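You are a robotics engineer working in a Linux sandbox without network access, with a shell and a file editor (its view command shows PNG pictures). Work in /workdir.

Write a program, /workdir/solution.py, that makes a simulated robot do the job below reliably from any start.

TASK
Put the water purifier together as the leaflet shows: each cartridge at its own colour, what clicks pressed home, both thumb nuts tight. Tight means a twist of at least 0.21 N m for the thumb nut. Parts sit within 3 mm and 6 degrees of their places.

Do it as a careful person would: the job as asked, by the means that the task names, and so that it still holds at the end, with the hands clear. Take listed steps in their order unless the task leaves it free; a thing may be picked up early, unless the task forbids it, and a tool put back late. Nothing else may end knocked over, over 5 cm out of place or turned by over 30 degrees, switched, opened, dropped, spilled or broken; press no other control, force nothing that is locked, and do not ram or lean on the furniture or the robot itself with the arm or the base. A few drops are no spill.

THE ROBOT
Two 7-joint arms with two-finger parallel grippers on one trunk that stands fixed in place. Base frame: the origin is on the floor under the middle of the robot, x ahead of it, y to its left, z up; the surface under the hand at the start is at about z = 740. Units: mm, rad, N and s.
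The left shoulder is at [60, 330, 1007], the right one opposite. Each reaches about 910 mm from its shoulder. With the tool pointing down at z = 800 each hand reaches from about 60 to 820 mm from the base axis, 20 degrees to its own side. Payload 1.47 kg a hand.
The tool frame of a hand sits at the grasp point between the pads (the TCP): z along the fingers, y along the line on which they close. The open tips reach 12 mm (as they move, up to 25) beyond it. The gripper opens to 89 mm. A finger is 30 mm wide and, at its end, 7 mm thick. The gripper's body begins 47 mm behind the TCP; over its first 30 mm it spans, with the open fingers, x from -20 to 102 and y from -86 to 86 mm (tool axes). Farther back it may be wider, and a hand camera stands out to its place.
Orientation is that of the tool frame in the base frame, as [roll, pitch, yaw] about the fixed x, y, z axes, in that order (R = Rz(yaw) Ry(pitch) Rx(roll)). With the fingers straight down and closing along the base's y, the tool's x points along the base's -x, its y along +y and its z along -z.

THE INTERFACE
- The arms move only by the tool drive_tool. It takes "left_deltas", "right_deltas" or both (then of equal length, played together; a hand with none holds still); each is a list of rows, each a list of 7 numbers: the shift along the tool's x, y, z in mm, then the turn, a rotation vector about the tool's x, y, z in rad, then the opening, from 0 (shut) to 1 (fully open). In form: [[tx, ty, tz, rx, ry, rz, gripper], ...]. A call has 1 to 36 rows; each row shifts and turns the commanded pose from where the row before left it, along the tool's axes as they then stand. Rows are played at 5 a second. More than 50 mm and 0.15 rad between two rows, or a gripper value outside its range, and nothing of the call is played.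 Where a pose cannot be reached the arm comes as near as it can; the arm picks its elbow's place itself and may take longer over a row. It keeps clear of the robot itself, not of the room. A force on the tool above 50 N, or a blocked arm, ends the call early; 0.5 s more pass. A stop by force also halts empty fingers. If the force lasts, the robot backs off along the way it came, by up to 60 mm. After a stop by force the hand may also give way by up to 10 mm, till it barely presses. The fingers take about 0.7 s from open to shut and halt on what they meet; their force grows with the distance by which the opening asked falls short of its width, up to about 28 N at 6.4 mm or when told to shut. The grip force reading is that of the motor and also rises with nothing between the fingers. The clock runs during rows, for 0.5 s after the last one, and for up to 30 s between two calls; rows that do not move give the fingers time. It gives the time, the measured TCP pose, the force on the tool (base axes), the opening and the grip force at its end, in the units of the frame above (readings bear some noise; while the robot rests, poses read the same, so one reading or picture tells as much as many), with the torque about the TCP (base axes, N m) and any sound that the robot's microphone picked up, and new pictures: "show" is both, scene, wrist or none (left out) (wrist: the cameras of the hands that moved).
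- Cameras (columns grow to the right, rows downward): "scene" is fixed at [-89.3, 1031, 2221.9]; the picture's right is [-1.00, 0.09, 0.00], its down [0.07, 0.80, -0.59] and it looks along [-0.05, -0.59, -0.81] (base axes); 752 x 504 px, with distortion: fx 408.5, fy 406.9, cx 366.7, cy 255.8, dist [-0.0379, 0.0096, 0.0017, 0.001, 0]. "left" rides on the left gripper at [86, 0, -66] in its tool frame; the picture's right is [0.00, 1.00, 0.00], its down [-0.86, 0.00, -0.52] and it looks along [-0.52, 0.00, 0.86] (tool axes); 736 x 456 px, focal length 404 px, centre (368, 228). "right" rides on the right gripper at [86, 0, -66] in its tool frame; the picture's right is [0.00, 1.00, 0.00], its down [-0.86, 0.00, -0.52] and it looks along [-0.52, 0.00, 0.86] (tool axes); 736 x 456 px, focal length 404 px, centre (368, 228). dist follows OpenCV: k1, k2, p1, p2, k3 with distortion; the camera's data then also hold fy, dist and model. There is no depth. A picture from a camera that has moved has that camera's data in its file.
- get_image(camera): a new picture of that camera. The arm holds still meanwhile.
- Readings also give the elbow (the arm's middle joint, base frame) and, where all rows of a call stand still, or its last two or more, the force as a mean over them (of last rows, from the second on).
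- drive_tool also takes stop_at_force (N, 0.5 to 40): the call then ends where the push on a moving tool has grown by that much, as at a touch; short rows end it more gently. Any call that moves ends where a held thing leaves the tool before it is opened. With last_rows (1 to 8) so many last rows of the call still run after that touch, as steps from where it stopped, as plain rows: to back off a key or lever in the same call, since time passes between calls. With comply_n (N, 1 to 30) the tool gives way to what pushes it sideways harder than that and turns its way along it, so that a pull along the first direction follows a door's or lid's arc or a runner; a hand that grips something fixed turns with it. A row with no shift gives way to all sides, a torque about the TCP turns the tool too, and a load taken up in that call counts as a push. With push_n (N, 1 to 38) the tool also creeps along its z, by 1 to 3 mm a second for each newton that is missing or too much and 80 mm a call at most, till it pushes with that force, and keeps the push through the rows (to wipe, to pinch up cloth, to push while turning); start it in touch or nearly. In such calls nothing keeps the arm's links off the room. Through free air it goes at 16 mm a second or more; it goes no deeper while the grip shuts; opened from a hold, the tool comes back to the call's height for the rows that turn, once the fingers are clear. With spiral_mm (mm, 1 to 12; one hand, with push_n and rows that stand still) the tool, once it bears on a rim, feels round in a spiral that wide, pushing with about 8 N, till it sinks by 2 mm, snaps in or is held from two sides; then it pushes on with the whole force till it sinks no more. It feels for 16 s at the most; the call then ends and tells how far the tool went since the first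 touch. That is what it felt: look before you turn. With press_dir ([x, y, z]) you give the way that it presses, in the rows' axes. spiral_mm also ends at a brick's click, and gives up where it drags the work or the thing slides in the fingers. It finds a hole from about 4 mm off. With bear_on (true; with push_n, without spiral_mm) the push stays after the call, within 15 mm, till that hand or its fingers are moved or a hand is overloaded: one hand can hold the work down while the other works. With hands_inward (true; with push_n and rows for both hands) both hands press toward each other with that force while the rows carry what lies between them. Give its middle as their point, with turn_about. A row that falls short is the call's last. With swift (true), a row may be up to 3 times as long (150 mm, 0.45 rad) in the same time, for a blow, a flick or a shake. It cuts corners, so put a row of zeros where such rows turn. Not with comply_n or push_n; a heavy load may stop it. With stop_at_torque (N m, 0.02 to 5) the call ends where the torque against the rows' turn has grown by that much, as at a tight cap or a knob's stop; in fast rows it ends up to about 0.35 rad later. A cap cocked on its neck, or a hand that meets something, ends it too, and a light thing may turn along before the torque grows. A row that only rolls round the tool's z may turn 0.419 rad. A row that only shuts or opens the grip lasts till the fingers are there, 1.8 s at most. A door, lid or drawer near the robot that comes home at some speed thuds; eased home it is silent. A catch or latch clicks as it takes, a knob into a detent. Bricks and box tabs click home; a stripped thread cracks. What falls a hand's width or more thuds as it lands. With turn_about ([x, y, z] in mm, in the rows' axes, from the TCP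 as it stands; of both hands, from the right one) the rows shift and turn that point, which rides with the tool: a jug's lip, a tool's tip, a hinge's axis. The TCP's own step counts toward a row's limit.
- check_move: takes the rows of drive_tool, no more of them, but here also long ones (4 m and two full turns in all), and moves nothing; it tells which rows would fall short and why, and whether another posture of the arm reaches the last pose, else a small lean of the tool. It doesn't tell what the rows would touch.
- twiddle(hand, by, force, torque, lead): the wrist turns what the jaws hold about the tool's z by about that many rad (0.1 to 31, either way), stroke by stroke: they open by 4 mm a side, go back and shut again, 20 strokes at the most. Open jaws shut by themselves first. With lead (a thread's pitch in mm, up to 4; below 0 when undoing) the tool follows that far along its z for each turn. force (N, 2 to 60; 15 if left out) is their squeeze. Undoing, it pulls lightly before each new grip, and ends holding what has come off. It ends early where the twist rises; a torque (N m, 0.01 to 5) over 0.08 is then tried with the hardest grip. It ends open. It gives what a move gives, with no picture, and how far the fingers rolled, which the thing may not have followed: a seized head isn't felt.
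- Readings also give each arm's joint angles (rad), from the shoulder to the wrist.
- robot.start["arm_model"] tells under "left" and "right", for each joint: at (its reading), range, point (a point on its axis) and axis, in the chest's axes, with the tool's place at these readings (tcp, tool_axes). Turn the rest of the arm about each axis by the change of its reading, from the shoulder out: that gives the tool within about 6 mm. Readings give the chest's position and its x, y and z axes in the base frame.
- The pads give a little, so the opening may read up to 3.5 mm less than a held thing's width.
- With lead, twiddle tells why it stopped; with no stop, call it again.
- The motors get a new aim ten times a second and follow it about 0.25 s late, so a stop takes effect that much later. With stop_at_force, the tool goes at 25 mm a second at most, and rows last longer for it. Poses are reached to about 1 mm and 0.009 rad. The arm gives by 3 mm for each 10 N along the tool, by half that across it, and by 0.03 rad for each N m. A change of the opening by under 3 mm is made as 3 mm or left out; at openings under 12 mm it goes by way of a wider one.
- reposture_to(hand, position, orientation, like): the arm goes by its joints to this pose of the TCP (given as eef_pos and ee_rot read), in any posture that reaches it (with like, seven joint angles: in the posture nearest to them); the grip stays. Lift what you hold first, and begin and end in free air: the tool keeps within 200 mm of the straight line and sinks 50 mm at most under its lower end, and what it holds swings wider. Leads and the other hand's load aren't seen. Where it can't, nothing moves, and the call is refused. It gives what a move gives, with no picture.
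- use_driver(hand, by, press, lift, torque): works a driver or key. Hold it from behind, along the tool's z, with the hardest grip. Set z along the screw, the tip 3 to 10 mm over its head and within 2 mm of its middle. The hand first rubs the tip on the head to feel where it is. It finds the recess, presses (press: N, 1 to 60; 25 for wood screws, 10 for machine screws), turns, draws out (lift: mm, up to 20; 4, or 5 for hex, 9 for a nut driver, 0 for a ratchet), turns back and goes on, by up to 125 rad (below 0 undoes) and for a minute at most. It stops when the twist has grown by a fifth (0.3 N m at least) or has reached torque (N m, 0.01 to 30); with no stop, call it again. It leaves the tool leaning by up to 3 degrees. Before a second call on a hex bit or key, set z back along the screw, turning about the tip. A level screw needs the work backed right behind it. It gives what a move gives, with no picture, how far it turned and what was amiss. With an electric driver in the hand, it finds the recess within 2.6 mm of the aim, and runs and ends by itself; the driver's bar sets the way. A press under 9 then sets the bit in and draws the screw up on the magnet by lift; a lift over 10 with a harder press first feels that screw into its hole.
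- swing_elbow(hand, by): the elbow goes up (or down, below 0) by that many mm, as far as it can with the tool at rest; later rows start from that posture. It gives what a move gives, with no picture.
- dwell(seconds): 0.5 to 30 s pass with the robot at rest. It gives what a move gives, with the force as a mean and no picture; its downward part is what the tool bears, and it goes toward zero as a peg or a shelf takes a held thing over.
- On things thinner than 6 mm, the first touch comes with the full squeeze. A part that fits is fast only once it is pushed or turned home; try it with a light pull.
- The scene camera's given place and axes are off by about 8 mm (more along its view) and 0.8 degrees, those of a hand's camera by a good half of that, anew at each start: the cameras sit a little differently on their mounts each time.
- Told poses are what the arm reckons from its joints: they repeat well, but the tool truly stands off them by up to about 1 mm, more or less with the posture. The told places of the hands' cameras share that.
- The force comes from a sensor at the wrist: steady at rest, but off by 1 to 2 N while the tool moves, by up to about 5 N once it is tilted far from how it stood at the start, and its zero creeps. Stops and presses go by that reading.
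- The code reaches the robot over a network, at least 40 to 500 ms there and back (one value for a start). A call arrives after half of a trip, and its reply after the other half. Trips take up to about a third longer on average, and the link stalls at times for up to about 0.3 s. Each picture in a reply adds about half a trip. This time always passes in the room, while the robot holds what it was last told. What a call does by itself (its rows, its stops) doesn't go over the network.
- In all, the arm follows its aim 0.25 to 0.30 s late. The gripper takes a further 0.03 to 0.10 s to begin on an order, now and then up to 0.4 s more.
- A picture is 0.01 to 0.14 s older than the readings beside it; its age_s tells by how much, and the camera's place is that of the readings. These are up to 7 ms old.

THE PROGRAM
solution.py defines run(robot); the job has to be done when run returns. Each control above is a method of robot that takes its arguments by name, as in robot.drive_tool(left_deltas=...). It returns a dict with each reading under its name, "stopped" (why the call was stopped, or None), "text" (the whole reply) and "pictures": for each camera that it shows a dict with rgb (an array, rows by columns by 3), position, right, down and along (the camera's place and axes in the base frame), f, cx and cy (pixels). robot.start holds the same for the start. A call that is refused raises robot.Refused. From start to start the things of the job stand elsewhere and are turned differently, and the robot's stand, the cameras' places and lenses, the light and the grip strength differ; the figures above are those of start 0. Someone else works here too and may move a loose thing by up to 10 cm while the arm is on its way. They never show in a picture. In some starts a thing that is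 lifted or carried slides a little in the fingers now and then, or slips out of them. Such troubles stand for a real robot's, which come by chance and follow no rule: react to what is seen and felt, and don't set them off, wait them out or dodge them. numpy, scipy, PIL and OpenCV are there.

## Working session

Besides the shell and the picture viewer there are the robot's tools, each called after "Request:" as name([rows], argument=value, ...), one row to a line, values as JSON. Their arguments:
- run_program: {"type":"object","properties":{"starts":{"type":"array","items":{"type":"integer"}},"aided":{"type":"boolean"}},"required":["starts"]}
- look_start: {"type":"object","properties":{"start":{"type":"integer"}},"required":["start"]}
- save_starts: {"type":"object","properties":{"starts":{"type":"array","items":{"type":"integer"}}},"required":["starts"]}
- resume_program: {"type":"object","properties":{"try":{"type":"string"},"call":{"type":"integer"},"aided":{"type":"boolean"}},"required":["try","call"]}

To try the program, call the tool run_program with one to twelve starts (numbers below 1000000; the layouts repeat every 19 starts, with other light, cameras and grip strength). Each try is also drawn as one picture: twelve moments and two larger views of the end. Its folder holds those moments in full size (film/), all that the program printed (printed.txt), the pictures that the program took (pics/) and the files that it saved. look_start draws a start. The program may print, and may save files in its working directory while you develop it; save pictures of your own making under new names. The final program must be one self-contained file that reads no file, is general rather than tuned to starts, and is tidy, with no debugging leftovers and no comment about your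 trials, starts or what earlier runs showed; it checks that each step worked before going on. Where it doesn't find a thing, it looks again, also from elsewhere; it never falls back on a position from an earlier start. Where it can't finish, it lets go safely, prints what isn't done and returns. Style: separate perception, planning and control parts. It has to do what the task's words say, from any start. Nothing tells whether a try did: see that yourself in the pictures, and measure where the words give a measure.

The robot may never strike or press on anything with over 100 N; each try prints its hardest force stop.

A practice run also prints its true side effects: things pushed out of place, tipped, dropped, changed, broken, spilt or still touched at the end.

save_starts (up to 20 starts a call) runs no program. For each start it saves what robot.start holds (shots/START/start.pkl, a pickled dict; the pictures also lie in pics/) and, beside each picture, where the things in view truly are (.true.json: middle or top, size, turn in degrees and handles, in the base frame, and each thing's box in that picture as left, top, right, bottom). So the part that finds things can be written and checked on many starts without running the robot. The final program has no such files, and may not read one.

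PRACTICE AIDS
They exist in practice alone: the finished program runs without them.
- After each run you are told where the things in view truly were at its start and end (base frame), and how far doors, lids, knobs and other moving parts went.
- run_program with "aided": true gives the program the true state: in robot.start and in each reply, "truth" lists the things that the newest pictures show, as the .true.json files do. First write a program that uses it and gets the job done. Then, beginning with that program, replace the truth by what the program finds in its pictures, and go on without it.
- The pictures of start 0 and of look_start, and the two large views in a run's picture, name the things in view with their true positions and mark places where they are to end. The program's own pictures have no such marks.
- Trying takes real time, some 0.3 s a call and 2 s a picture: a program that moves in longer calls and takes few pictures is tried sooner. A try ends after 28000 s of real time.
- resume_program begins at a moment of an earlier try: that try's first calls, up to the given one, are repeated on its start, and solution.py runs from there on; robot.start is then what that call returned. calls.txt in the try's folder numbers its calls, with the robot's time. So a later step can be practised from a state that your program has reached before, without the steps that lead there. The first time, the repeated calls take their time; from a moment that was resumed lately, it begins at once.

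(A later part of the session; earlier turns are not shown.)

```bash
cd /workdir && cat src/d_scene.py
```

```text
FREE = (8, 8, 8, 0.3, 0.3, 0.5)
LEVEL = (8, 8, 8, 0.004, 0.004, 0.5)
RESTING = (8, 8, 0.3, 0.004, 0.004, 0.5)
SURE, CLEAR = 0.5, 0.75
CELL, AREA_CORNER, AREA_CELLS = 4.0, np.array([200.0, -800.0]), (225, 400)


def moved(kind, first, second):
    """How far the farthest point of a part goes between two poses."""
    points = kind.skin if kind.turns else kind.skin * EZ
    return norm(place(first, points) - place(second, points), axis=1).max()


def rests_of(kind, up):
    """The axes of a part that may point up; of a round part's sides, the one nearest `up`."""
    if not kind.turns:
        return np.array([rest if rest[2] else unit(up * [1, 1, 0] + 1e-9 * EX) for rest in kind.rests])
    return np.vstack([kind.rests, -kind.rests[kind.rests[:, 2] == 0]])


def shown(maps, points, weights=1.0):
    """The mean of each view's map (value, weight) over groups of points (n, k, 3)."""
    weights = np.broadcast_to(weights, points.shape[:2])
    total, weight = 0, 0.4 * weights.sum(1) + 1e-6
    for view, values in maps.items():
        pixels, inside = view.project(points)
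        value = np.einsum("nkc,nk->nc", view.read(values, pixels), inside * weights)
        total, weight = total + value[:, 0], weight + value[:, 1]
    return total / weight


class Part:
    """A piece of the kit: where it is (None if lost) and the views that show it there."""

    def __init__(self, kind):
        self.kind, self.pose, self.views, self.agreement = kind, None, [], 0.0
        self.slot, self.last_seen = None, None

    def lose(self):
        if self.pose is not None:
            self.last_seen = self.centre
        if self.slot is not None:
            self.slot.part, self.slot.tight = None, False
        self.pose, self.views, self.slot = None, [], None

    def take(self, guess):
        self.pose, self.views, self.agreement = guess.pose, guess.views, guess.agreement

    @property
    def centre(self):
        return place(self.pose, self.kind.shape.centre)


class Scene:
    """All that is known of the things on the table."""

    def __init__(self):
        self.eyes = {side: Eye() for side in SIDES}
        self.chance = np.random.default_rng(1)
        self.base, self.board, self.base_doubtful = Part(BASE), None, False
        self.socket_paints, self.stands = [], []
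        self.parts = [Part(kind) for kind in (*CARTRIDGES.values(), KNOB, BAR, GRID, LINK,
                                              LINK, SPOUT, NUT, NUT)]
        self.seen, self.bare = np.zeros((2, *AREA_CELLS))
        self.furniture = np.zeros(AREA_CELLS)

    def bodies(self, *but):
        return [(part.kind.shape, part.pose) for part in (self.base, *self.parts)
                if part.pose is not None and part not in but]

    def home_for(self, part, slot):
        """The pose at home in a slot that is nearest to how the part is turned now."""
        home = self.base.pose @ slot.home
        if part.kind is BAR and part.pose[2, 2] < 0:
            home = home @ turned(frame(), np.pi * EY, BAR.middle)
        upright = turn(shortest_turn(part.pose[:3, 2], home[:3, 2])) @ part.pose[:3, :3]
        angle, turns = heading(frame(rotation=home[:3, :3].T @ upright)), part.kind.turns
        if turns:
            angle = np.round(angle * turns / (2 * np.pi)) * 2 * np.pi / turns
        return home @ spin(angle * EZ)

    def ground(self, points):
        """The height of the board or the table under points."""
        local = place(inverse(self.board), points)
        on_board = (abs(local[..., :2]) < BOARD_SHAPE.corners.max(0)[:2]).all(-1)
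        return self.board[2, 3] - np.where(on_board, 0, BOARD_THICKNESS)

    # ---- The base, which also serves to calibrate the cameras

    def find_base(self, view):
        """Looks for four discs of different colours in a row. Tells whether it found them."""
        level = TABLE_TOP + BOARD_THICKNESS
        discs = []
        for paint in CARTRIDGE_PAINTS:
            _, _, stats, middles = cv2.connectedComponentsWithStats(np.uint8(view.paints == paint))
            spots = view.at_height(middles[1:], level + PLATE_TOP)
            depth = place(inverse(view.pose), spots)[:, 2]
            areas = stats[1:, cv2.CC_STAT_AREA] * (depth / view.focal) ** 2
            discs += [(paint, spot) for spot, area in zip(spots, areas) if 120 < area < 700]
        best = None
        for (_, first), (_, last) in itertools.permutations(discs, 2):
            if abs(norm(first - last) - (SOCKET_YS[0] - SOCKET_YS[-1])) > 15:
                continue
            along = unit(first - last)
            pose = frame((first + last) / 2 - PLATE_TOP * EZ, np.c_[np.cross(along, EZ), along, EZ])
            sockets = [place(pose, np.array([0, y, PLATE_TOP])) for y in SOCKET_YS]
            paints = [next((p for p, spot in discs if norm(spot - s) < 9), None) for s in sockets]
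            if set(paints) == set(CARTRIDGE_PAINTS):
                guess = Guess(BASE.shape, pose, [view], [], (20, 20, 8, 0.01, 0.01, 0.1))
                adjust([guess], (10, 7, 5, 4, 3, 2))
                guess.weigh()
                if guess.agreement > 0.6 and (best is None or guess.agreement > best.agreement):
                    best, self.socket_paints = guess, paints
        if best is not None:
            self.base.pose = best.pose
        return best is not None

    def calibrate(self, views):
        """Fits the base and the cameras' mounts and whites to views from many sides."""
        eyes = list({view.eye: None for view in views})
        level = frame([*self.base.pose[:2, 3], TABLE_TOP + BOARD_THICKNESS], turn(heading(self.base.pose) * EZ))
        guess = Guess(BASE.shape, level, views, [], (20, 20, 0.5, 0.0005, 0.0005, 0.1))
        adjust([guess], (16, 16, 12, 10, 7, 5, 4), eyes=eyes)
        adjust([guess], (3, 2.5, 2, 2), views, eyes)
        self.base.pose = guess.pose
        top = place(guess.pose, box((-30, 30), (-60, 0, 60), [BLOCK_TOP]))
        for eye in eyes:
            own = [view for view in views if view.eye is eye]
            eye.white = np.median(np.vstack([view.read(view.image, view.project(top)[0])[view.project(top)[1]]
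                                             for view in own]), 0)
            for view in own:
                view.paints = classify(view.image, eye.white)
        return guess.weigh().agreement > 0.7

    def find_board(self, views):
        guess = Guess(BOARD_SHAPE, self.base.pose, views, self.bodies(), (60, 60, 0.01, 1e-4, 1e-4, 0.2))
        adjust([guess], (60, 40, 20, 10, 5, 3))
        self.board = guess.pose

    # ---- Furniture: whatever large thing covers the table beside the board

    def map_furniture(self, views):
        cells = AREA_CORNER + CELL * np.moveaxis(np.indices(AREA_CELLS), 0, -1)
        points = np.dstack([cells, np.full(AREA_CELLS, self.board[2, 3] - BOARD_THICKNESS)])
        on_board = self.ground(points) > points[..., 2] + 1
        for view in views:
            pixels, inside = view.project(points)
            inside &= ~view.read(view.cover([(BOARD_SHAPE, self.board), *self.bodies()], 3), pixels)
            table = cv2.erode(np.uint8(view.paints == TABLE), np.ones((3, 3), np.uint8))
            self.seen += inside
            self.bare += inside & (view.read(table, pixels) > 0)
        nearest = distance_transform_edt((self.seen == 0) | on_board, return_distances=False, return_indices=True)
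        covered = np.uint8((self.bare <= 0.3 * self.seen)[tuple(nearest)] & ~on_board)
        covered = cv2.morphologyEx(covered, cv2.MORPH_CLOSE, np.ones((5, 5), np.uint8))
        covered = cv2.morphologyEx(covered, cv2.MORPH_OPEN, np.ones((17, 17), np.uint8))
        self.furniture = CELL * (cv2.distanceTransform(covered, cv2.DIST_L2, 5)
                                 - cv2.distanceTransform(1 - covered, cv2.DIST_L2, 5)).clip(-99, 99)

    def into_furniture(self, points):
        """How far points stand within the furniture's outline; below zero beside it."""
        index = (points[..., :2] - AREA_CORNER) / CELL
        return map_coordinates(self.furniture, np.moveaxis(index, -1, 0), order=1, mode="nearest")

    # ---- Close looks at things whose place is roughly known

    def track(self, part, view, slack, jolts=(), axes=np.eye(3)):
        """The part fitted to one view. Where that fails, it is tried from jolted poses too."""
        kind, others, best = part.kind, self.bodies(part), None
        for jolt in (np.zeros(6), *jolts):
            guess = Guess(kind.shape, part.pose, [view], others, slack, axes)
            guess.pose = shifted(turned(part.pose, axes @ jolt[3:], part.centre), axes @ jolt[:3])
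            adjust([guess], (14, 10, 7, 5, 3.5, 3, 2.5))
            best = guess if guess.weigh().evidence > (best.evidence if best else -np.inf) else best
            if best.agreement > CLEAR:
                break
        return best

    def confirm(self, part, view):
        """Refines where a part lies, or finds it nearby. Tells whether it still lay there."""
        guess, before = self.track(part, view, (2, 2, 0.6, 0.02, 0.02, 0.05)), part.pose
        if self.convincing(part.kind, guess) and moved(part.kind, before, guess.pose) < 5:
            part.take(guess)
            return True
        self.find(part, [view], part.centre)
        return False

    def track_held(self, part, view):
        """Refines how a part sits between the fingers. Tells whether it could be made out."""
        jolts = [np.array([x, 0, z, 0, angle, 0]) for x, z, angle in
                 ((0, 7, 0), (0, -7, 0), (7, 0, 0), (-7, 0, 0), (0, 0, 0.2), (0, 0, -0.2),
                  (0, 14, 0), (0, 0, 0.4), (0, 0, -0.4))]
        guess = self.track(part, view, (2, 0.6, 1.5, 0.02, 0.06, 0.02), jolts, view.tool[:3, :3])
        if self.convincing(part.kind, guess, 0.4):
            part.take(guess)
            return True
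        return False

    def track_base(self, view):
        """Refines the base's pose, and that of all that is fitted to it."""
        jolts = [np.array([x, y, 0, 0, 0, 0]) for x in (-8, 8) for y in (-8, 8)]
        guess = self.track(self.base, view, (2, 2, 0.5, 0.002, 0.002, 0.01), jolts)
        if guess.agreement > SURE:
            self.move_base(guess.pose)
        return guess.agreement > SURE or guess.due < 150

    def move_base(self, pose):
        for part in self.parts:
            if part.slot is not None:
                part.pose = pose @ inverse(self.base.pose) @ part.pose
        self.base.pose = pose

    def refind_base(self, views):
        """Searches the views for a base that has been pushed. Tells whether it is found."""
        fitted = [part for part in self.parts if part.slot is not None]
        others, pose = self.bodies(self.base, *fitted), self.base.pose
        maps = {view: np.dstack([SUITS[WHITE, view.paints], np.ones(view.paints.shape, np.float32)])
                * ~view.cover(others, 1)[..., None] for view in views}
        inner = box(np.linspace(-112, 39, 7), np.linspace(-149, 149, 13), [PLATE_TOP])
        outer = np.vstack([box((-126, 53), np.linspace(-150, 150, 13), [0]),
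                           box(np.linspace(-115, 42, 7), (-163, 163), [0])])
        poses = pose[None]
        for spread_mm in (50, 20, 10, 5, 3, 1.5):
            jolt = self.chance.normal(0, spread_mm, (600, 3))
            poses = poses[np.arange(600) % len(poses)] @ frame(jolt * (1, 1, 0), turn(jolt * EZ / 250))
            poses = poses[np.argsort(shown(maps, place(poses, outer)) - shown(maps, place(poses, inner)))[:15]]
        for candidate in poses[:5]:
            self.move_base(candidate)
            guess = Guess(BASE.shape, candidate, views, self.bodies(self.base), (20, 20, 0.5, 0.002, 0.002, 0.2))
            adjust([guess], (14, 10, 7, 5, 3, 2))
            if guess.weigh().agreement > 0.65:
                self.move_base(guess.pose)
                return True
        self.move_base(pose)
        return False

    def audit(self, views, *but):
        """Searches anew for the parts whose places the views show to be empty."""
        for part in self.parts:
            if part.pose is not None and part not in but and part.kind.paint != SHINY:
                guess = Guess(part.kind.shape, part.pose, views, self.bodies(part), FREE)
                suits = self.suits(part.kind, guess)
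                if len(suits) > 24 and suits.mean() < 0.4 and guess.weigh().agreement < 0.3:
                    self.find(part, views, part.centre)

    # ---- Loose parts

    def find(self, part, views, near=None, within=160, least=SURE):
        """Searches the views for a part, anywhere or near a point. Tells whether it is found."""
        kind, others = part.kind, self.bodies(part)
        known = [] if part.pose is None else [part.pose]
        best = None
        part.lose()
        for on_base in (False, True)[:1 + (least <= SURE)]:
            for pose in itertools.chain(known, self._propose(kind, views, others, near, within, on_base)):
                guess = self._best_of_kin(kind, self.refine(kind, pose, views, others))
                if self.convincing(kind, guess, least):
                    best = guess if best is None or guess.evidence > best.evidence else best
                    if guess.agreement > CLEAR:
                        break
            if best is not None:
                part.take(best)
                return True
        return False

    def find_missing(self, views):
        """Searches for all parts that are not known: the clear cases first, the doubtful twice."""
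        missing = [part for part in self.parts if part.pose is None]
        for part in missing:
            self.find(part, views, least=SURE if part.kind in CARTRIDGES.values() else 0.7)
        for part in missing + missing:
            if part.pose is None or part.agreement < CLEAR:
                self.find(part, views)

    def note_stands(self):
        """Notes the holder in which the spout stands and the blocks on which the bar lies."""
        for part in self.parts:
            if part.pose is not None and abs(part.pose[2, 2]) > 0.95:
                level = frame(part.pose[:3, 3], turn(heading(part.pose) * EZ))
                if part.kind is SPOUT:
                    level[2, 3] = self.ground(level[:3, 3])
                    self.stands.append((SPOUT_HOLDER, level))
                elif part.kind is BAR:
                    level[2, 3] = part.centre[2] - 3
                    self.stands.append((BAR_BLOCKS, level))

    def convincing(self, kind, guess, least=SURE):
        return guess.agreement > least and self.suits(kind, guess).mean() > (0.3 if kind.paint == SHINY else 0.5)

    def _best_of_kin(self, kind, guess):
        """Tries the poses in which a part would look much the same."""
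        if guess.agreement < 0.3 or kind in (SPOUT, BASE):
            return guess
        if kind is BAR:
            changes = [frame(shift * EY) for shift in (-27, -18, -9, 9, 18, 27)]
        elif kind in (LINK, NUT, KNOB):
            axis = EY if kind is LINK else unit(np.cross(guess.pose[2, :3], EZ) + 1e-9 * EX)
            changes = [turned(frame(), k * np.pi / 2 * axis, kind.middle) for k in (1, 2, 3)]
        else:
            changes = [turned(frame(), np.pi * EX, kind.middle)]
        rivals = [guess] + [self.refine(kind, guess.pose @ change, guess.views, guess.others)
                            for change in changes]
        odds = np.array([1 + 0.15 * (r.pose[2, 2] > 0.7) - 0.2 * (self.sinking(kind, r.pose) > 2.5)
                         for r in rivals])
        agreement = odds * [rival.agreement for rival in rivals]
        evidence = odds * [rival.evidence for rival in rivals]
        best = rivals[np.where(agreement > agreement.max() - 0.15, evidence, -np.inf).argmax()]
        return self._best_of_kin(kind, best) if best.evidence > 1.02 * abs(guess.evidence) else best

    def sinking(self, kind, pose):
        """How deep a part's lowest corner lies under the ground; below zero if it floats."""
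        corners = place(pose, kind.shape.corners)
        return (self.ground(corners) - corners[:, 2]).max()

    def refine(self, kind, pose, views, others, reaches=(8, 6, 4, 3, 2.5, 2)):
        """Fits a pose freely, then as lying flat if that suits the pictures as well."""
        views = [view for view in views if view.project(place(pose, kind.probes))[1].mean() > 0.3]
        free = Guess(kind.shape, pose, views, others, FREE)
        adjust([free], reaches)
        free.weigh()
        up = free.pose[2, :3]
        rests = rests_of(kind, up)
        rest = free.pose[:3, :3] @ rests[(rests @ up).argmax()]
        level = turned(free.pose, shortest_turn(rest, EZ), free.centre)
        raised = kind is BAR and self.sinking(kind, level) < -6
        level = shifted(level, EZ * self.sinking(kind, level) * (not raised))
        far = norm(place(level, kind.probes) - place(free.pose, kind.probes), axis=1).max() > 7
        if far and not 0.3 < free.agreement < CLEAR:
            return free
        flat = Guess(kind.shape, level, views, others, LEVEL if raised else RESTING)
        adjust([flat], reaches if far else (4, 2.5, 2))
        return flat if flat.weigh().agreement > free.agreement - (0 if far else 0.06) else free

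    @staticmethod
    def suits(kind, guess):
        """How well the pixels within a guess suit the part's paint."""
        points, values = place(guess.pose, kind.probes), [np.zeros(3)]
        for view in guess.views:
            pixels, open_to_view = view.project(points)
            for shape, pose in [*guess.others, (view.fingers, view.tool)]:
                open_to_view &= ~shape.hides(pose, points, view.pose[:3, 3], 0.0)
            values.append(SUITS[kind.paint, view.read(view.paints, pixels[open_to_view])])
        return np.concatenate(values)

    def _propose(self, kind, views, others, near, within, on_base):
        """Yields rough poses at which a part fills a patch of its paint in all views."""
        explained = [body for body in others if not (on_base and body[0] is BASE.shape)]
        headroom = STUD_TOP if on_base else 20
        seed_maps, maps, seeds = {}, {}, [np.zeros((0, 3))]
        for view in views:
            free = ~view.cover(explained, 2)
            known = np.where(view.cover(others, 1), np.float32(0.2), np.float32(1))
            suits = patch = SUITS[kind.paint, view.paints] * free
            if kind is SPOUT:
                patch = np.float32(view.paints == SLATE) * free
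                suits = np.maximum(suits, glitter(view.image) * ~view.cover(explained, 5))
            seed_maps[view], maps[view] = (np.dstack([cv2.GaussianBlur(m, (0, 0), 1.2), np.maximum(known, m)])
                                           for m in (patch, suits))
            spots = np.argwhere(seed_maps[view][..., 0] > 0.45)[:, ::-1]
            if len(spots):
                spots = spots[self.chance.integers(len(spots), size=min(30000, 4 * len(spots)))]
                spots = view.at_height(spots, TABLE_TOP + 5 + (headroom + 35) * self.chance.random(len(spots)))
                index = (spots[:, :2] - AREA_CORNER) / CELL
                spots = spots[((index > 0) & (index < AREA_CELLS)).all(1) & (self.into_furniture(spots) < 0)]
                if near is not None:
                    spots = spots[norm(spots[:, :2] - near[:2], axis=1) < within]
                seeds.append(spots[:1200])
        seeds = np.vstack(seeds)
        worth = shown(seed_maps, seeds[:, None] + 4 * np.r_[np.eye(3), -np.eye(3)])
        for _ in range(6):
            seeds, worth = seeds[worth > 0.2], worth[worth > 0.2]
            if not len(seeds):
                return
            top = seeds[worth.argmax()]
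            close = norm(seeds - top, axis=1) < np.clip(0.6 * kind.shape.radius, 15, 50)
            facing = {view: m for view, m in maps.items() if view.project(top, -2 * kind.shape.radius)[1]}
            value, pose = self._evolve(kind, seeds[close & (worth > 0.6 * worth.max())], facing, headroom)
            covers = {view: np.dstack([view.cover([(kind.shape, pose)], 3), np.ones_like(m[..., 0])])
                      for view, m in facing.items()}
            worth[close | (shown(covers, seeds[:, None]) > 0.35)] = 0
            if value > 0.15 and self.into_furniture(place(pose, kind.probes)).mean() < 0:
                yield pose

    def _evolve(self, kind, seeds, maps, headroom):
        """The best pose that a random search finds round the seeds, with its merit."""
        chance, count = self.chance, 900
        ups = np.array([shortest_turn(rest, EZ) for rest in rests_of(kind, EX)])
        rotations = turn(chance.uniform(0, 7, (count, 1)) * EZ) @ turn(ups[chance.integers(len(ups), size=count)])
        flat = chance.random(count) < 0.6
        rotations[~flat] = turn(chance.normal(0, 0.3, ((~flat).sum(), 3))) @ rotations[~flat]
        inner = kind.probes[chance.integers(len(kind.probes), size=count)]
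        inner = (kind.shape.solids[1].centre if kind is SPOUT else inner * 0.7 + kind.middle * 0.3) - kind.shape.centre
        centres = seeds[chance.integers(len(seeds), size=count)] - (rotations @ inner[..., None])[..., 0]
        hull = kind.shape.corners[::max(1, len(kind.shape.corners) // 40)]
        for spread_mm in (6, 5, 4, 3, 2, 1.5, 1, 0):
            poses = frame(centres - rotations @ kind.shape.centre, rotations)
            corners = place(poses, hull)
            sunk = (self.ground(corners) - corners[..., 2]).max(1)
            rise = (sunk - np.where(flat, 0, sunk.clip(-headroom, 2)))[:, None] * EZ
            poses, centres = shifted(poses, rise), centres + rise
            level = np.exp(-(poses[:, 2, :3] @ kind.shell_normals.T / 0.4) ** 2)
            values = (shown(maps, place(poses, kind.probes)) + 0.02 * flat
                      - 0.4 * shown(maps, place(poses, kind.shell), level))
            order = np.argsort(-values)
            if not spread_mm:
                return values[order[0]], poses[order[0]]
            pick = np.repeat(np.r_[order[flat[order]][:int(3 * spread_mm)],
                                   order[~flat[order]][:int(3 * spread_mm)]], 10)
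            flat, jolt = flat[pick], chance.normal(0, spread_mm, (len(pick), 6))
            jolt[::10], jolt[flat, 3:5] = 0, 0
            centres = centres[pick] + 0.7 * jolt[:, :3]
            rotations = turn(jolt[:, 3:] / kind.shape.radius) @ rotations[pick]
```

```bash
cd /workdir && cat src/e_plan.py
```

```text
# ======================================================================================
# Planning
# ======================================================================================

FULL_OPENING = 89.0
LOOK_BACK, TWIST_BACK, LIFT, HOVER = 50.0, 30.0, 25.0, 14.0
MOST_LEAN = rad(62)
CAMERA_PLACE, CAMERA_SLANT = np.array([86.0, 0.0, -66.0]), rad(31.2)


class Arm:
    """The kinematics of one arm, for stacks of postures."""

    def __init__(self, start, side):
        model = start["arm_model"][side]
        chest = frame(start["chest position"], Rotation.from_matrix(np.transpose(start["chest axes"])).as_matrix())
        self.zero, (self.low, self.high) = np.array(model["at"]), np.transpose(model["range"])
        self.pivots = place(chest, np.array(model["point"]))
        self.axes = unit(np.array(model["axis"]) @ chest[:3, :3].T)
        self.tool = chest @ frame(model["tcp"], Rotation.from_matrix(np.transpose(model["tool_axes"])).as_matrix())
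        self.shoulder = self.pivots[0]
        self.span = norm(self.pivots[3] - self.shoulder) + norm(self.pivots[5] - self.pivots[3])

    def chain(self, joints):
        """The tool's poses, and the joints' pivots and axes."""
        rotation, shift = np.tile(np.eye(3), (len(joints), 1, 1)), np.zeros((len(joints), 3))
        pivots, axes = np.empty((2, len(joints), 7, 3))
        for k, (pivot, axis) in enumerate(zip(self.pivots, self.axes)):
            pivots[:, k], axes[:, k] = rotation @ pivot + shift, rotation @ axis
            cross, angle = np.cross(np.eye(3), axis), (joints[:, k] - self.zero[k])[:, None, None]
            rotation = rotation @ (np.eye(3) + np.sin(angle) * cross + (1 - np.cos(angle)) * (cross @ cross))
            shift = pivots[:, k] - rotation @ pivot
        return frame(shift, rotation) @ self.tool, pivots, axes

    def solve(self, joints, poses, rounds=8, tidy=0.0):
        """The postures nearest to the given ones that reach poses, and whether they do."""
        for count in range(rounds):
            tools, pivots, axes = self.chain(joints)
            rest = poses[..., :3, :3] @ np.swapaxes(tools[:, :3, :3], 1, 2)
            error = np.c_[(poses[..., :3, 3] - tools[:, :3, 3]) / 300, turn_vector(rest)]
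            slopes = np.concatenate([np.cross(axes, tools[:, None, :3, 3] - pivots) / 300, axes], 2)
            jacobian = np.swapaxes(slopes, 1, 2)
            wish = -tidy * (count < rounds - 5) * (joints * np.eye(7)[2])[..., None]
            change = (wish + slopes @ np.linalg.solve(jacobian @ slopes + 5e-4 * np.eye(6),
                                                      error[..., None] - jacobian @ wish))[..., 0]
            change *= np.minimum(1, 0.4 / (abs(change).max(1, keepdims=True) + 1e-9))
            joints = np.clip(joints + change, self.low + 0.05, self.high - 0.05)
        return joints, norm(error, axis=1) * 300 < 0.6

    def posture(self, poses):
        """The elbow-up postures that reach poses, and whether they do."""
        wrist = place(poses, -250 * EZ) - self.shoulder
        bearing = np.arctan2(wrist[:, 1], wrist[:, 0])
        yaw = np.arctan2(-poses[:, 0, 1] - poses[:, 1, 0], poses[:, 1, 1] - poses[:, 0, 0])
        joints, sense = np.tile([0, 0.5, 0, 1.5, 0, 1.2, 0], (len(poses), 1)), np.sign(self.axes[0, 2])
        joints[:, 0], joints[:, 6] = sense * bearing, sense * (bearing - yaw) % (2 * np.pi) - np.pi
        return self.solve(joints, poses, 24, 0.3)

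    def stretch(self, joints):
        """How far the wrist is from its greatest distance to the shoulder."""
        return self.span - norm(self.chain(joints)[1][:, 5] - self.shoulder, axis=1)

    def strain(self, joints):
        """A cost for being near the end of the reach or of a joint's range."""
        slack = np.minimum(joints - self.low, self.high - joints).min(1)
        return ((30 - self.stretch(joints)).clip(0) / 16) ** 2 + ((0.4 - slack).clip(0) / 0.14) ** 2

    def across(self, tools, free=100):
        """A cost for working on the other arm's side."""
        return ((-np.sign(self.shoulder[1]) * tools[:, 1, 3] - free).clip(0) / 60) ** 2

    def forearm(self, joints):
        """Balls (x, y, z, radius) round the forearm and wrist."""
        pivots = self.chain(joints)[1]
        share = np.linspace(0.25, 1, 4)[:, None]
        centres = pivots[:, None, 3] * (1 - share) + pivots[:, None, 5] * share
        return np.dstack([centres, np.full(centres.shape[:2], 52.0)])


def balls(radius, centres):
    return np.c_[centres, np.full(len(centres), radius)]


def carried(poses, body):
    """Balls given in the frame of poses, in the outer frame."""
    centres = place(poses, body[:, :3])
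    return np.concatenate([centres, np.broadcast_to(body[:, 3:], (*centres.shape[:-1], 1))], -1)


HOUSING = np.vstack([balls(6, box((-14, 14), np.linspace(-47, 47, 9), [-53])),
                     *[balls(r, box([0], np.linspace(r - 53, 53 - r, 4), [z]))
                       for r, z in ((22, -69), (27, -92), (31, -116), (35, -142))],
                     balls(14, box([-41], (-22, 0, 22), (-92, -108))),
                     balls(10, box((73, 94), (-5, 5), (-73, -88))),
                     balls(13, np.linspace((36, 0, -115), (66, 0, -92), 3)),
                     balls(45, box([0], [0], (-175, -210, -245)))])


@functools.lru_cache(None)
def hand_balls(opening, width):
    """Balls round a hand at an opening, with its tips as far out as when shut to a width."""
    half, tip = opening / 2, finger_tip(width)
    elbow = np.array([0, np.interp(opening, (0, 27, 49, 89), (46, 57, 65, 79)),
                      np.interp(opening, (0, 27, 49, 89), (-46, -48, -54, -68))])
    finger = np.vstack([balls(0, box((-15.5, 15.5), (half, half + 7), [tip])),
                        balls(0, box((-8.5, 8.5), [half + 14.5], [tip - 7])),
                        balls(3.5, box((-12, -4, 4, 12), [half + 3.5], tip - 3.5 - 8 * np.arange(5))),
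                        balls(7.2, box([0], [half + 7.3], tip - 14 - 8 * np.arange(5))),
                        balls(7, box((-7, 7), [half + 9], np.linspace(tip - 47, -50, 3))),
                        balls(7, np.linspace((0, half + 12, tip - 47), elbow, 4)[1:]),
                        balls(7, np.linspace(elbow, (0, 50, -100), 4)[1:-1])])
    return np.vstack([finger, finger * (1, -1, 1, 1), HOUSING])


def clearance(body, things, most):
    """How far each of a stack of ball sets (n, k, 4) stays from shapes at given poses."""
    room = np.full(body.shape[:2], float(most))
    for shape, pose in things:
        low = body[..., 2] - body[..., 3] < place(pose, shape.corners)[:, 2].max() + most
        local, radii = place(inverse(pose), body[low][:, :3]), body[low][:, 3]
        near = (abs(local - shape.centre) < shape.half + (radii + most)[:, None]).all(1)
        low[low] = near
        room[low] = np.minimum(room[low], shape.distance(local[near]) - radii[near])
    return room.min(1)


class Room:
    """What a hand may run into, leaving out the given parts."""

    def __init__(self, scene, *but):
        self.scene = scene
        parts = [part for part in scene.parts if part.pose is not None and part not in but]
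        self.loose = [(part.kind.shape, part.pose) for part in parts if part.slot is None]
        self.firm = [(part.kind.shape, part.pose) for part in parts if part.slot is not None]
        self.firm += [(BASE.shape, scene.base.pose), *scene.stands]

    def above_ground(self, body):
        table = (body[..., 2] - body[..., 3]).min(1) - self.scene.board[2, 3] + BOARD_THICKNESS
        return np.minimum(table, clearance(body, [(BOARD_SHAPE, self.scene.board)], 40))

    def beside_furniture(self, body):
        """Furniture is taken to be as high as a basket at its edge, and to rise inward."""
        depth = self.scene.into_furniture(body[..., :3])
        top = TABLE_TOP + np.maximum(85 + 0.35 * depth, 1.4 * depth).clip(85, 275)
        return (np.maximum(-depth, body[..., 2] - top) - body[..., 3]).min(1)

    def free(self, body, most):
        return np.min([self.above_ground(body), self.beside_furniture(body),
                       clearance(body, self.firm + self.loose, most)], 0)

    def crowding(self, body):
        """A cost for coming near things. Loose ones may be brushed aside if need be."""
        cost = np.where(self.above_ground(body) < 1.5, np.inf, 0)
        for distance, least in ((lambda b: clearance(b, self.firm, 6), 0),
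                                (lambda b: clearance(b, self.loose, 6), -12),
                                (lambda b: self.beside_furniture(b) + 4, -8)):
            left = np.isfinite(cost)
            room = distance(body[left])
            cost[left] += np.where(room < least, np.inf, 0.25 * (6 - room).clip(0) + (room < 0) * (5 - room))
        return cost


# ---- Grips

def holds(kind):
    """The ways to take a part: closing axis, width, the way down, the point to pinch,
    how far the fingers may go past that point, and a cost."""
    if kind is LINK:
        return [(EX, 23.6, s * EZ, (0, y, 10), 7, abs(y) / 12) for s in (1, -1) for y in (0, -22, 22)] + [
            (EZ, 20, EX, (0, 0, 10), 8.8, 0), (EY, 85.4, EX, (0, 0, 10), 8.8, 3),
            (EX, 23.6, EY, (0, -8, 10), 10, 0), (EZ, 20, EY, (0, -8, 10), 10, 0)]
    if kind is BAR:
        return [(EX, 26.2, -EZ, (0, 0, 3), past, cost) for past, cost in ((9.5, 0), (1.2, 3))]
    if kind is NUT:
        return [(EX, 29, down, (0, 0, 9), past - less, less / 2) for less in (0, 3)
                for down, past in ((-EZ, 6), (EZ, 3.5), (EY, 11))] + [(EZ, 14.9, EY, (0, 0, 7.5), 11, 1)]
    if kind is KNOB:
        return [(EX, 31.4, down, (0, 0, 11), past - less, less / 3) for less in (0, 4)
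                for down, past in ((-EZ, 7), (EZ, 8), (EY, 12))]
    if kind is GRID:
        return [(closing, width, down, (0, 0, 10), past, cost) for closing, width in ((EY, 74.8), (EX, 52.8))
                for down, past, cost in ((-EZ, 0, 0), (-EZ, 6.5, 0.5), (EZ, 7, 0))] + [
            (EY, 74.8, EX, (0, 0, 9), 8, 0), (EZ, 20.5, EX, (0, 0, 10), 8, 1)]
    if kind is SPOUT:
        return [(EX, 9.2, -EZ, (0, 3, 83), 8, 0)] + [(EY, 23.6, s * EX, (0, 0, 28), 6, 1) for s in (1, -1)]
    return [(EX, 46.6, -EZ, (0, 0, 66), 10, 0)] + [
        (EX, 46.6, EY, (0, 0, z), past, cost + more) for z, cost in ((68, 0), (48, 0.7), (25, 2))
        for past, more in ((19.5, 0), (11, 2))]


def tool_on(hold, lean, roll):
    """The tool's pose in a part's frame for a hold, leaning about and across the closing axis."""
    closing, width, down, point, past, _ = hold
    across = np.cross(closing, down)
    rotation = turn(roll * across) @ turn(lean * closing) @ np.c_[across, closing, down]
    tip, half = finger_tip(width), width / 2 + 11
    deepest = (box((-15.5, 15.5), (-half, half), [tip]) @ rotation.T @ down).max()
    pinch = rotation @ (np.clip(-20 * np.sin(lean), -8, 8), 0, tip - 8)
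    return frame(point - pinch + (pinch @ down + past - deepest) * down, rotation)


class Grip:
    """The tool's pose in a part's frame as it closes, and once the part has settled in it.
    An exact grip holds the part surely enough to fit it."""

    def __init__(self, pose, settled, width, cost=0.0, exact=True):
        self.pose, self.settled, self.width, self.cost, self.exact = pose, settled, width, cost, exact
        self.opening = min(width + 8, FULL_OPENING)


@functools.lru_cache(None)
def grips_of(kind):
    grips = []
    rolls = rad([0, 10, -10, 17, -17, 24, -24] if kind.turns else [0])
    for hold, lean, roll, flip in itertools.product(
            holds(kind), rad([0, 10, -10, 20, -20, 32, -32, 45, -45, 58, -58]), rolls, (0, np.pi)):
        closing, width, down, point, _, cost = hold
        pose = tool_on(hold, lean, roll) @ spin(flip * EZ)
        settled = turned(pose, -roll / 2 * np.cross(closing, down), point)
        grips.append(Grip(pose, settled, width, cost + 10 * abs(roll), not roll or kind is BAR))
    room = clearance(carried(np.array([g.pose for g in grips]), HOUSING), [(kind.shape, frame())], 6)
    return [grip for grip, distance in zip(grips, room) if distance > 4]


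def likenesses(kind, pose):
    """All poses in which a part fills the same space."""
    count = kind.turns or 24
    first = 0 if kind.turns or abs(pose[2, 2]) > 0.999 else np.arctan2(-pose[2, 0], pose[2, 1])
    poses = pose @ spin((first + np.arange(count) * 2 * np.pi / count)[:, None] * EZ)
    return np.concatenate([poses, poses @ turned(frame(), np.pi * EY, kind.middle)]) if kind is BAR else poses


class Station:
    """Where a hand takes or leaves a part: the part's pose, the tool's and the arm's."""

    def __init__(self, pose, tool, joints, cost):
        self.pose, self.tool, self.joints, self.cost = pose, tool, joints, cost


class Move:
    """One carry of a part, to its slot or (with no slot) to a free spot on the table."""

    def __init__(self, part, side, grip, pick, drop, slot):
        self.part, self.side, self.grip, self.pick, self.drop, self.slot = part, side, grip, pick, drop, slot
        self.cost = grip.cost + pick.cost + drop.cost


class Planner:
    DETOUR = 4.0

    def __init__(self, scene, start):
        self.scene, self.arms = scene, {side: Arm(start, side) for side in SIDES}
        self.failures = []

    def stations(self, room, grips, poses, rise, lean_cost, picking=False, sides=SIDES, costs=0.0):
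        """For each side and grip, the best station among those at the given poses of a part.
        The hand has to be able to draw back from there, and to go up by `rise`."""
        relations = np.array([grip.pose if picking else grip.settled for grip in grips])
        tools = poses[None] @ relations[:, None]
        lean = np.arccos(-tools[..., 2, 2].clip(-1, 1))
        cost = np.where(lean < MOST_LEAN, lean_cost * ((lean / rad(45)) ** 2 + (lean / rad(52)) ** 6) + costs, np.inf)
        for sizes in {(grip.opening, grip.width) for grip in grips}:
            alike = np.array([(grip.opening, grip.width) == sizes for grip in grips])[:, None]
            worst = np.zeros(cost.shape)
            for way in (tools, backed(tools, 25), backed(tools, LOOK_BACK), shifted(tools, rise * EZ)):
                left = alike & np.isfinite(cost + worst)
                worst[left] = np.maximum(worst[left], room.crowding(carried(way[left], hand_balls(*sizes))))
            cost += worst
        found = {}
        for side in sides:
            arm = self.arms[side]
            near = norm(place(tools, -247 * EZ) - arm.shoulder, axis=-1) < arm.span + 80
            rows, columns = np.nonzero(np.isfinite(cost) & near)
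            if not len(rows):
                continue
            chosen = tools[rows, columns]
            joints, reached = arm.posture(chosen)
            strain = arm.strain(joints)
            for way in (backed(chosen, LOOK_BACK), shifted(chosen, rise * EZ)):
                others, also = arm.solve(joints, way)
                reached, strain = reached & also, np.maximum(strain, arm.strain(others))
            total = cost[rows, columns] + strain + arm.across(chosen) + room.crowding(arm.forearm(joints))
            for failed_side, failed in self.failures:
                total += 3 * (failed_side == side) * (norm(chosen[:, :3, 3] - failed[:3, 3], axis=1) < 25) * (
                    norm(chosen[:, :3, :3] - failed[:3, :3], axis=(1, 2)) < 0.6)
            for k in np.argsort(-total):
                if reached[k] and np.isfinite(total[k]):
                    found[side, grips[rows[k]]] = Station(poses[columns[k]], chosen[k], joints[k], total[k])
        return found

    def picks(self, part):
        found = self.stations(Room(self.scene, part), grips_of(part.kind),
                              likenesses(part.kind, part.pose), LIFT, 0.8, picking=True)
        return dict(sorted(found.items(), key=lambda item: item[0][1].cost + item[1].cost))

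    def plan(self, part, slots):
        """The best next move of a part toward one of the slots, or None."""
        picks, room, moves = self.picks(part), Room(self.scene, part), []
        if not picks:
            return None
        for slot in slots:
            offset = part.pose[:3, 3] - (self.scene.base.pose @ slot.home)[:3, 3]
            if norm(offset[:2]) < 4 and offset[2] < slot.lead - 4 and part.pose[2, 2] > 0.97:
                key, pick = next(iter(picks.items()))
                return Move(part, *key, pick, pick, slot)
        exact = list({grip: None for _, grip in picks if grip.exact})
        for slot in slots if exact else ():
            goal = self.scene.base.pose @ slot.home
            drops = self.stations(room, exact, likenesses(part.kind, goal), slot.lead + HOVER, 2.0)
            moves += [Move(part, *key, picks[key], drops[key], slot) for key in drops if key in picks]
        (_, grip), pick = next(iter(picks.items()))
        if not moves or min(move.cost for move in moves) > grip.cost + pick.cost + self.DETOUR:
            moves += self.detours(part, dict(list(picks.items())[:80]))
        return min(moves, key=lambda move: move.cost, default=None)

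    def detours(self, part, picks):
        """Moves to a free spot that both arms reach, with the part as nearly upright as can be."""
        kind, room, moves = part.kind, Room(self.scene, part), []
        grips, spots = list({grip: None for _, grip in picks}), self.free_spots(room, kind)
        already = norm(spots[:, :2] - part.centre[:2], axis=1).min() < 30
        for rest in sorted(rests_of(kind, -EY), key=lambda rest: -rest[2]):
            if rest[2] < part.pose[2, 2] - 0.3 or (rest[2] < 1 and moves and rest[2] < moves[0].drop.pose[2, 2] - 0.3):
                break
            yaws = turn(np.arange(0, 2 * np.pi, np.pi / 8)[:, None] * EZ) @ turn(shortest_turn(rest, EZ))
            lowest = (kind.shape.corners @ rest).min()
            poses = np.concatenate([frame(spot - (yaws @ kind.shape.centre) * (1, 1, 0) + (height - lowest) * EZ, yaws)
                                    for spot in spots for height in (0, 7)])
            costs = 2.0 * (np.arange(len(poses)) // len(yaws) % 2) + 0.7 * (poses[:, 0, 2] + (rest[2] < 1))
            costs += self.DETOUR * (2 - rest[2]) + 8 * (already and rest[2] < part.pose[2, 2] + 0.3)
            drops = self.stations(room, grips, poses, LIFT, 0.6, sides={side for side, _ in picks}, costs=costs)
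            moves += [Move(part, *key, picks[key], drops[key], None) for key in drops if key in picks]
        return moves

    def free_spots(self, room, kind, count=2):
        """Bare places on the table in easy reach of both arms."""
        scene = self.scene
        spots = box(np.arange(340, 561, 20), np.arange(-240, 241, 20), [scene.board[2, 3] - BOARD_THICKNESS])
        body = balls(0, spots + 8 * EZ)[:, None]
        size = min(kind.shape.radius, 60)
        reach = np.array([norm((spots - arm.shoulder)[:, :2], axis=1) for arm in self.arms.values()])
        merit = (clearance(body, room.firm + room.loose, 130) - 0.15 * abs(reach - 500).sum(0)
                 - scene.into_furniture(spots).clip(-110, None)
                 - 100 * (clearance(body - (0, 0, 4, 0), [(BOARD_SHAPE, scene.board)], 99) < size + 25))
        chosen = []
        for _ in range(count):
            chosen.append(spots[merit.argmax()])
            merit = merit - 50 * (norm(spots - chosen[-1], axis=1) < 70)
        return np.array(chosen)

    def route(self, side, joints, target, posture, body, room, loaded):
        """A way from a posture to a target pose: a straight leg out, swings by the joints,
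        and a straight leg in. Gives the corners between them as (pose, posture)."""
        arm = self.arms[side]

        def corners(joints, tool):
            way = EZ if loaded else -tool[:3, 2]
            inward = unit((arm.shoulder - tool[:3, 3]) * (1, 1, 0))
            shifts = np.array([along * way + up * EZ + pull * inward for along, up, pull in
                               ((0, 0, 0), (25, 0, 0), (50, 0, 0), (80, 0, 0), (120, 0, 0), (170, 0, 0),
                                (30, 50, 0), (50, 110, 0), (0, 5, 40), (30, 0, 40), (70, 0, 50),
                                (110, 0, 70), (160, 0, 90), (60, 170, 110))])
            postures, good = np.tile(joints, (len(shifts), 1)), np.ones(len(shifts), bool)
            least = min(free(postures[:1])[0] - 1.5, 6)
            for share in np.linspace(1 / 8, 1, 8):
                postures, reached = arm.solve(postures, shifted(tool, share * shifts), 6)
                good &= reached & (free(postures) > least)
            good[0] = True
            return [(norm(s), shifted(tool, s), q, distance)
                    for s, q, distance, ok in zip(shifts, postures, free(postures), good) if ok]

        def free(postures):
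            return np.minimum(room.free(carried(arm.chain(postures)[0], body), 30),
                              room.free(arm.forearm(postures), 30))

        @functools.lru_cache(None)
        def swing(first, second):
            postures = np.linspace(first, second, int(abs(np.subtract(first, second)).max() / 0.04) + 2)
            tools = arm.chain(postures)[0][:, :3, 3]
            astray = norm(tools - np.linspace(tools[0], tools[-1], len(tools)), axis=1).max() > 170
            sunk = tools[:, 2].min() < tools[[0, -1], 2].min() - 35
            return -np.inf if astray or sunk else free(postures).min()

        start = arm.chain(joints[None])[0][0]
        if abs(joints - posture).max() < 0.25 and swing(tuple(joints), tuple(posture)) > 4:
            return [(start, joints)]
        pairs = sorted(itertools.product(corners(joints, start), corners(posture, target)),
                       key=lambda pair: pair[0][0] + pair[1][0])
        for margin, humps in ((22, [0]), (22, [60, 140]), (10, [0, 60, 140]), (3, [0, 60, 140])):
            for (_, first, leave, room1), (_, last, arrive, room2) in pairs:
                for hump in humps if min(room1, room2) >= margin else ():
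                    way = [(first, leave), (last, arrive)]
                    if hump:
                        middle = (leave + arrive)[None] / 2
                        over = arm.chain(middle)[0][0]
                        over[:3, 3] = (first[:3, 3] + last[:3, 3]) / 2 + hump * EZ
                        middle, reached = arm.solve(middle, over)
                        if not reached[0]:
                            continue
                        way.insert(1, (over, middle[0]))
                    if all(swing(tuple(a[1]), tuple(b[1])) >= margin for a, b in zip(way, way[1:])):
                        return way
        return None

    def opening(self, move):
        """The widest opening, up to a point, with which the fingers come down as freely."""
        tools = np.array([move.pick.tool, backed(move.pick.tool, 25), backed(move.pick.tool, LOOK_BACK)])
        room, width = Room(self.scene, move.part), move.grip.width
        openings = [min(width + more, FULL_OPENING) for more in (8, 13, 18)]
        costs = [room.crowding(carried(tools, hand_balls(opening, width))).max() for opening in openings]
        return max(opening for opening, cost in zip(openings, costs) if cost <= costs[0] + 0.2)

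    def best_posture(self, tools, opening, sides=SIDES):
        """Of the given poses in free air, the easiest: side, pose and posture. None if none."""
        room, best = Room(self.scene), (np.inf, None)
        free = room.free(carried(tools, hand_balls(opening, opening)), 30) > 12
        for side in sides:
            arm = self.arms[side]
            joints, reached = arm.posture(tools)
            cost = np.where(reached & free, arm.strain(joints) + arm.across(tools, -50), np.inf)
            if cost.min() < best[0]:
                best = cost.min(), (side, tools[cost.argmin()], joints[cost.argmin()])
        return best[1]

    def twisting(self, post):
        """Side, pose and posture for turning a nut, with the wrist wound back all the way.
        The tool leans a little only where it could not reach otherwise."""
        for lean in rad([0, 1.5, 3, 4.5, 6, 8]):
            for side, arm in sorted(self.arms.items(), key=lambda item: norm(item[1].shoulder - post)):
                outward = unit((post - arm.shoulder) * (1, 1, 0))
                tool = frame(post, turn(lean * np.cross(outward, EZ)) @ np.c_[outward, np.cross(-EZ, outward), -EZ])
                tool = backed(tool, finger_tip(29))
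                joints, reached = arm.posture(np.array([backed(tool, TWIST_BACK), tool]))
                if reached.all() and arm.stretch(joints).min() > 5:
                    return side, tool, joints[0]
        return None


def viewpoint(target, yaw, tilt, distance):
    """The tool's pose from which its camera sees a point, looking `tilt` off straight down."""
    rotation = turn(yaw * EZ) @ turn((np.pi + CAMERA_SLANT - tilt) * EY)
    camera = rotation @ CAMERA_PLACE
    return frame(target - camera - distance * rotation @ turn(-CAMERA_SLANT * EY) @ EZ, rotation)
```

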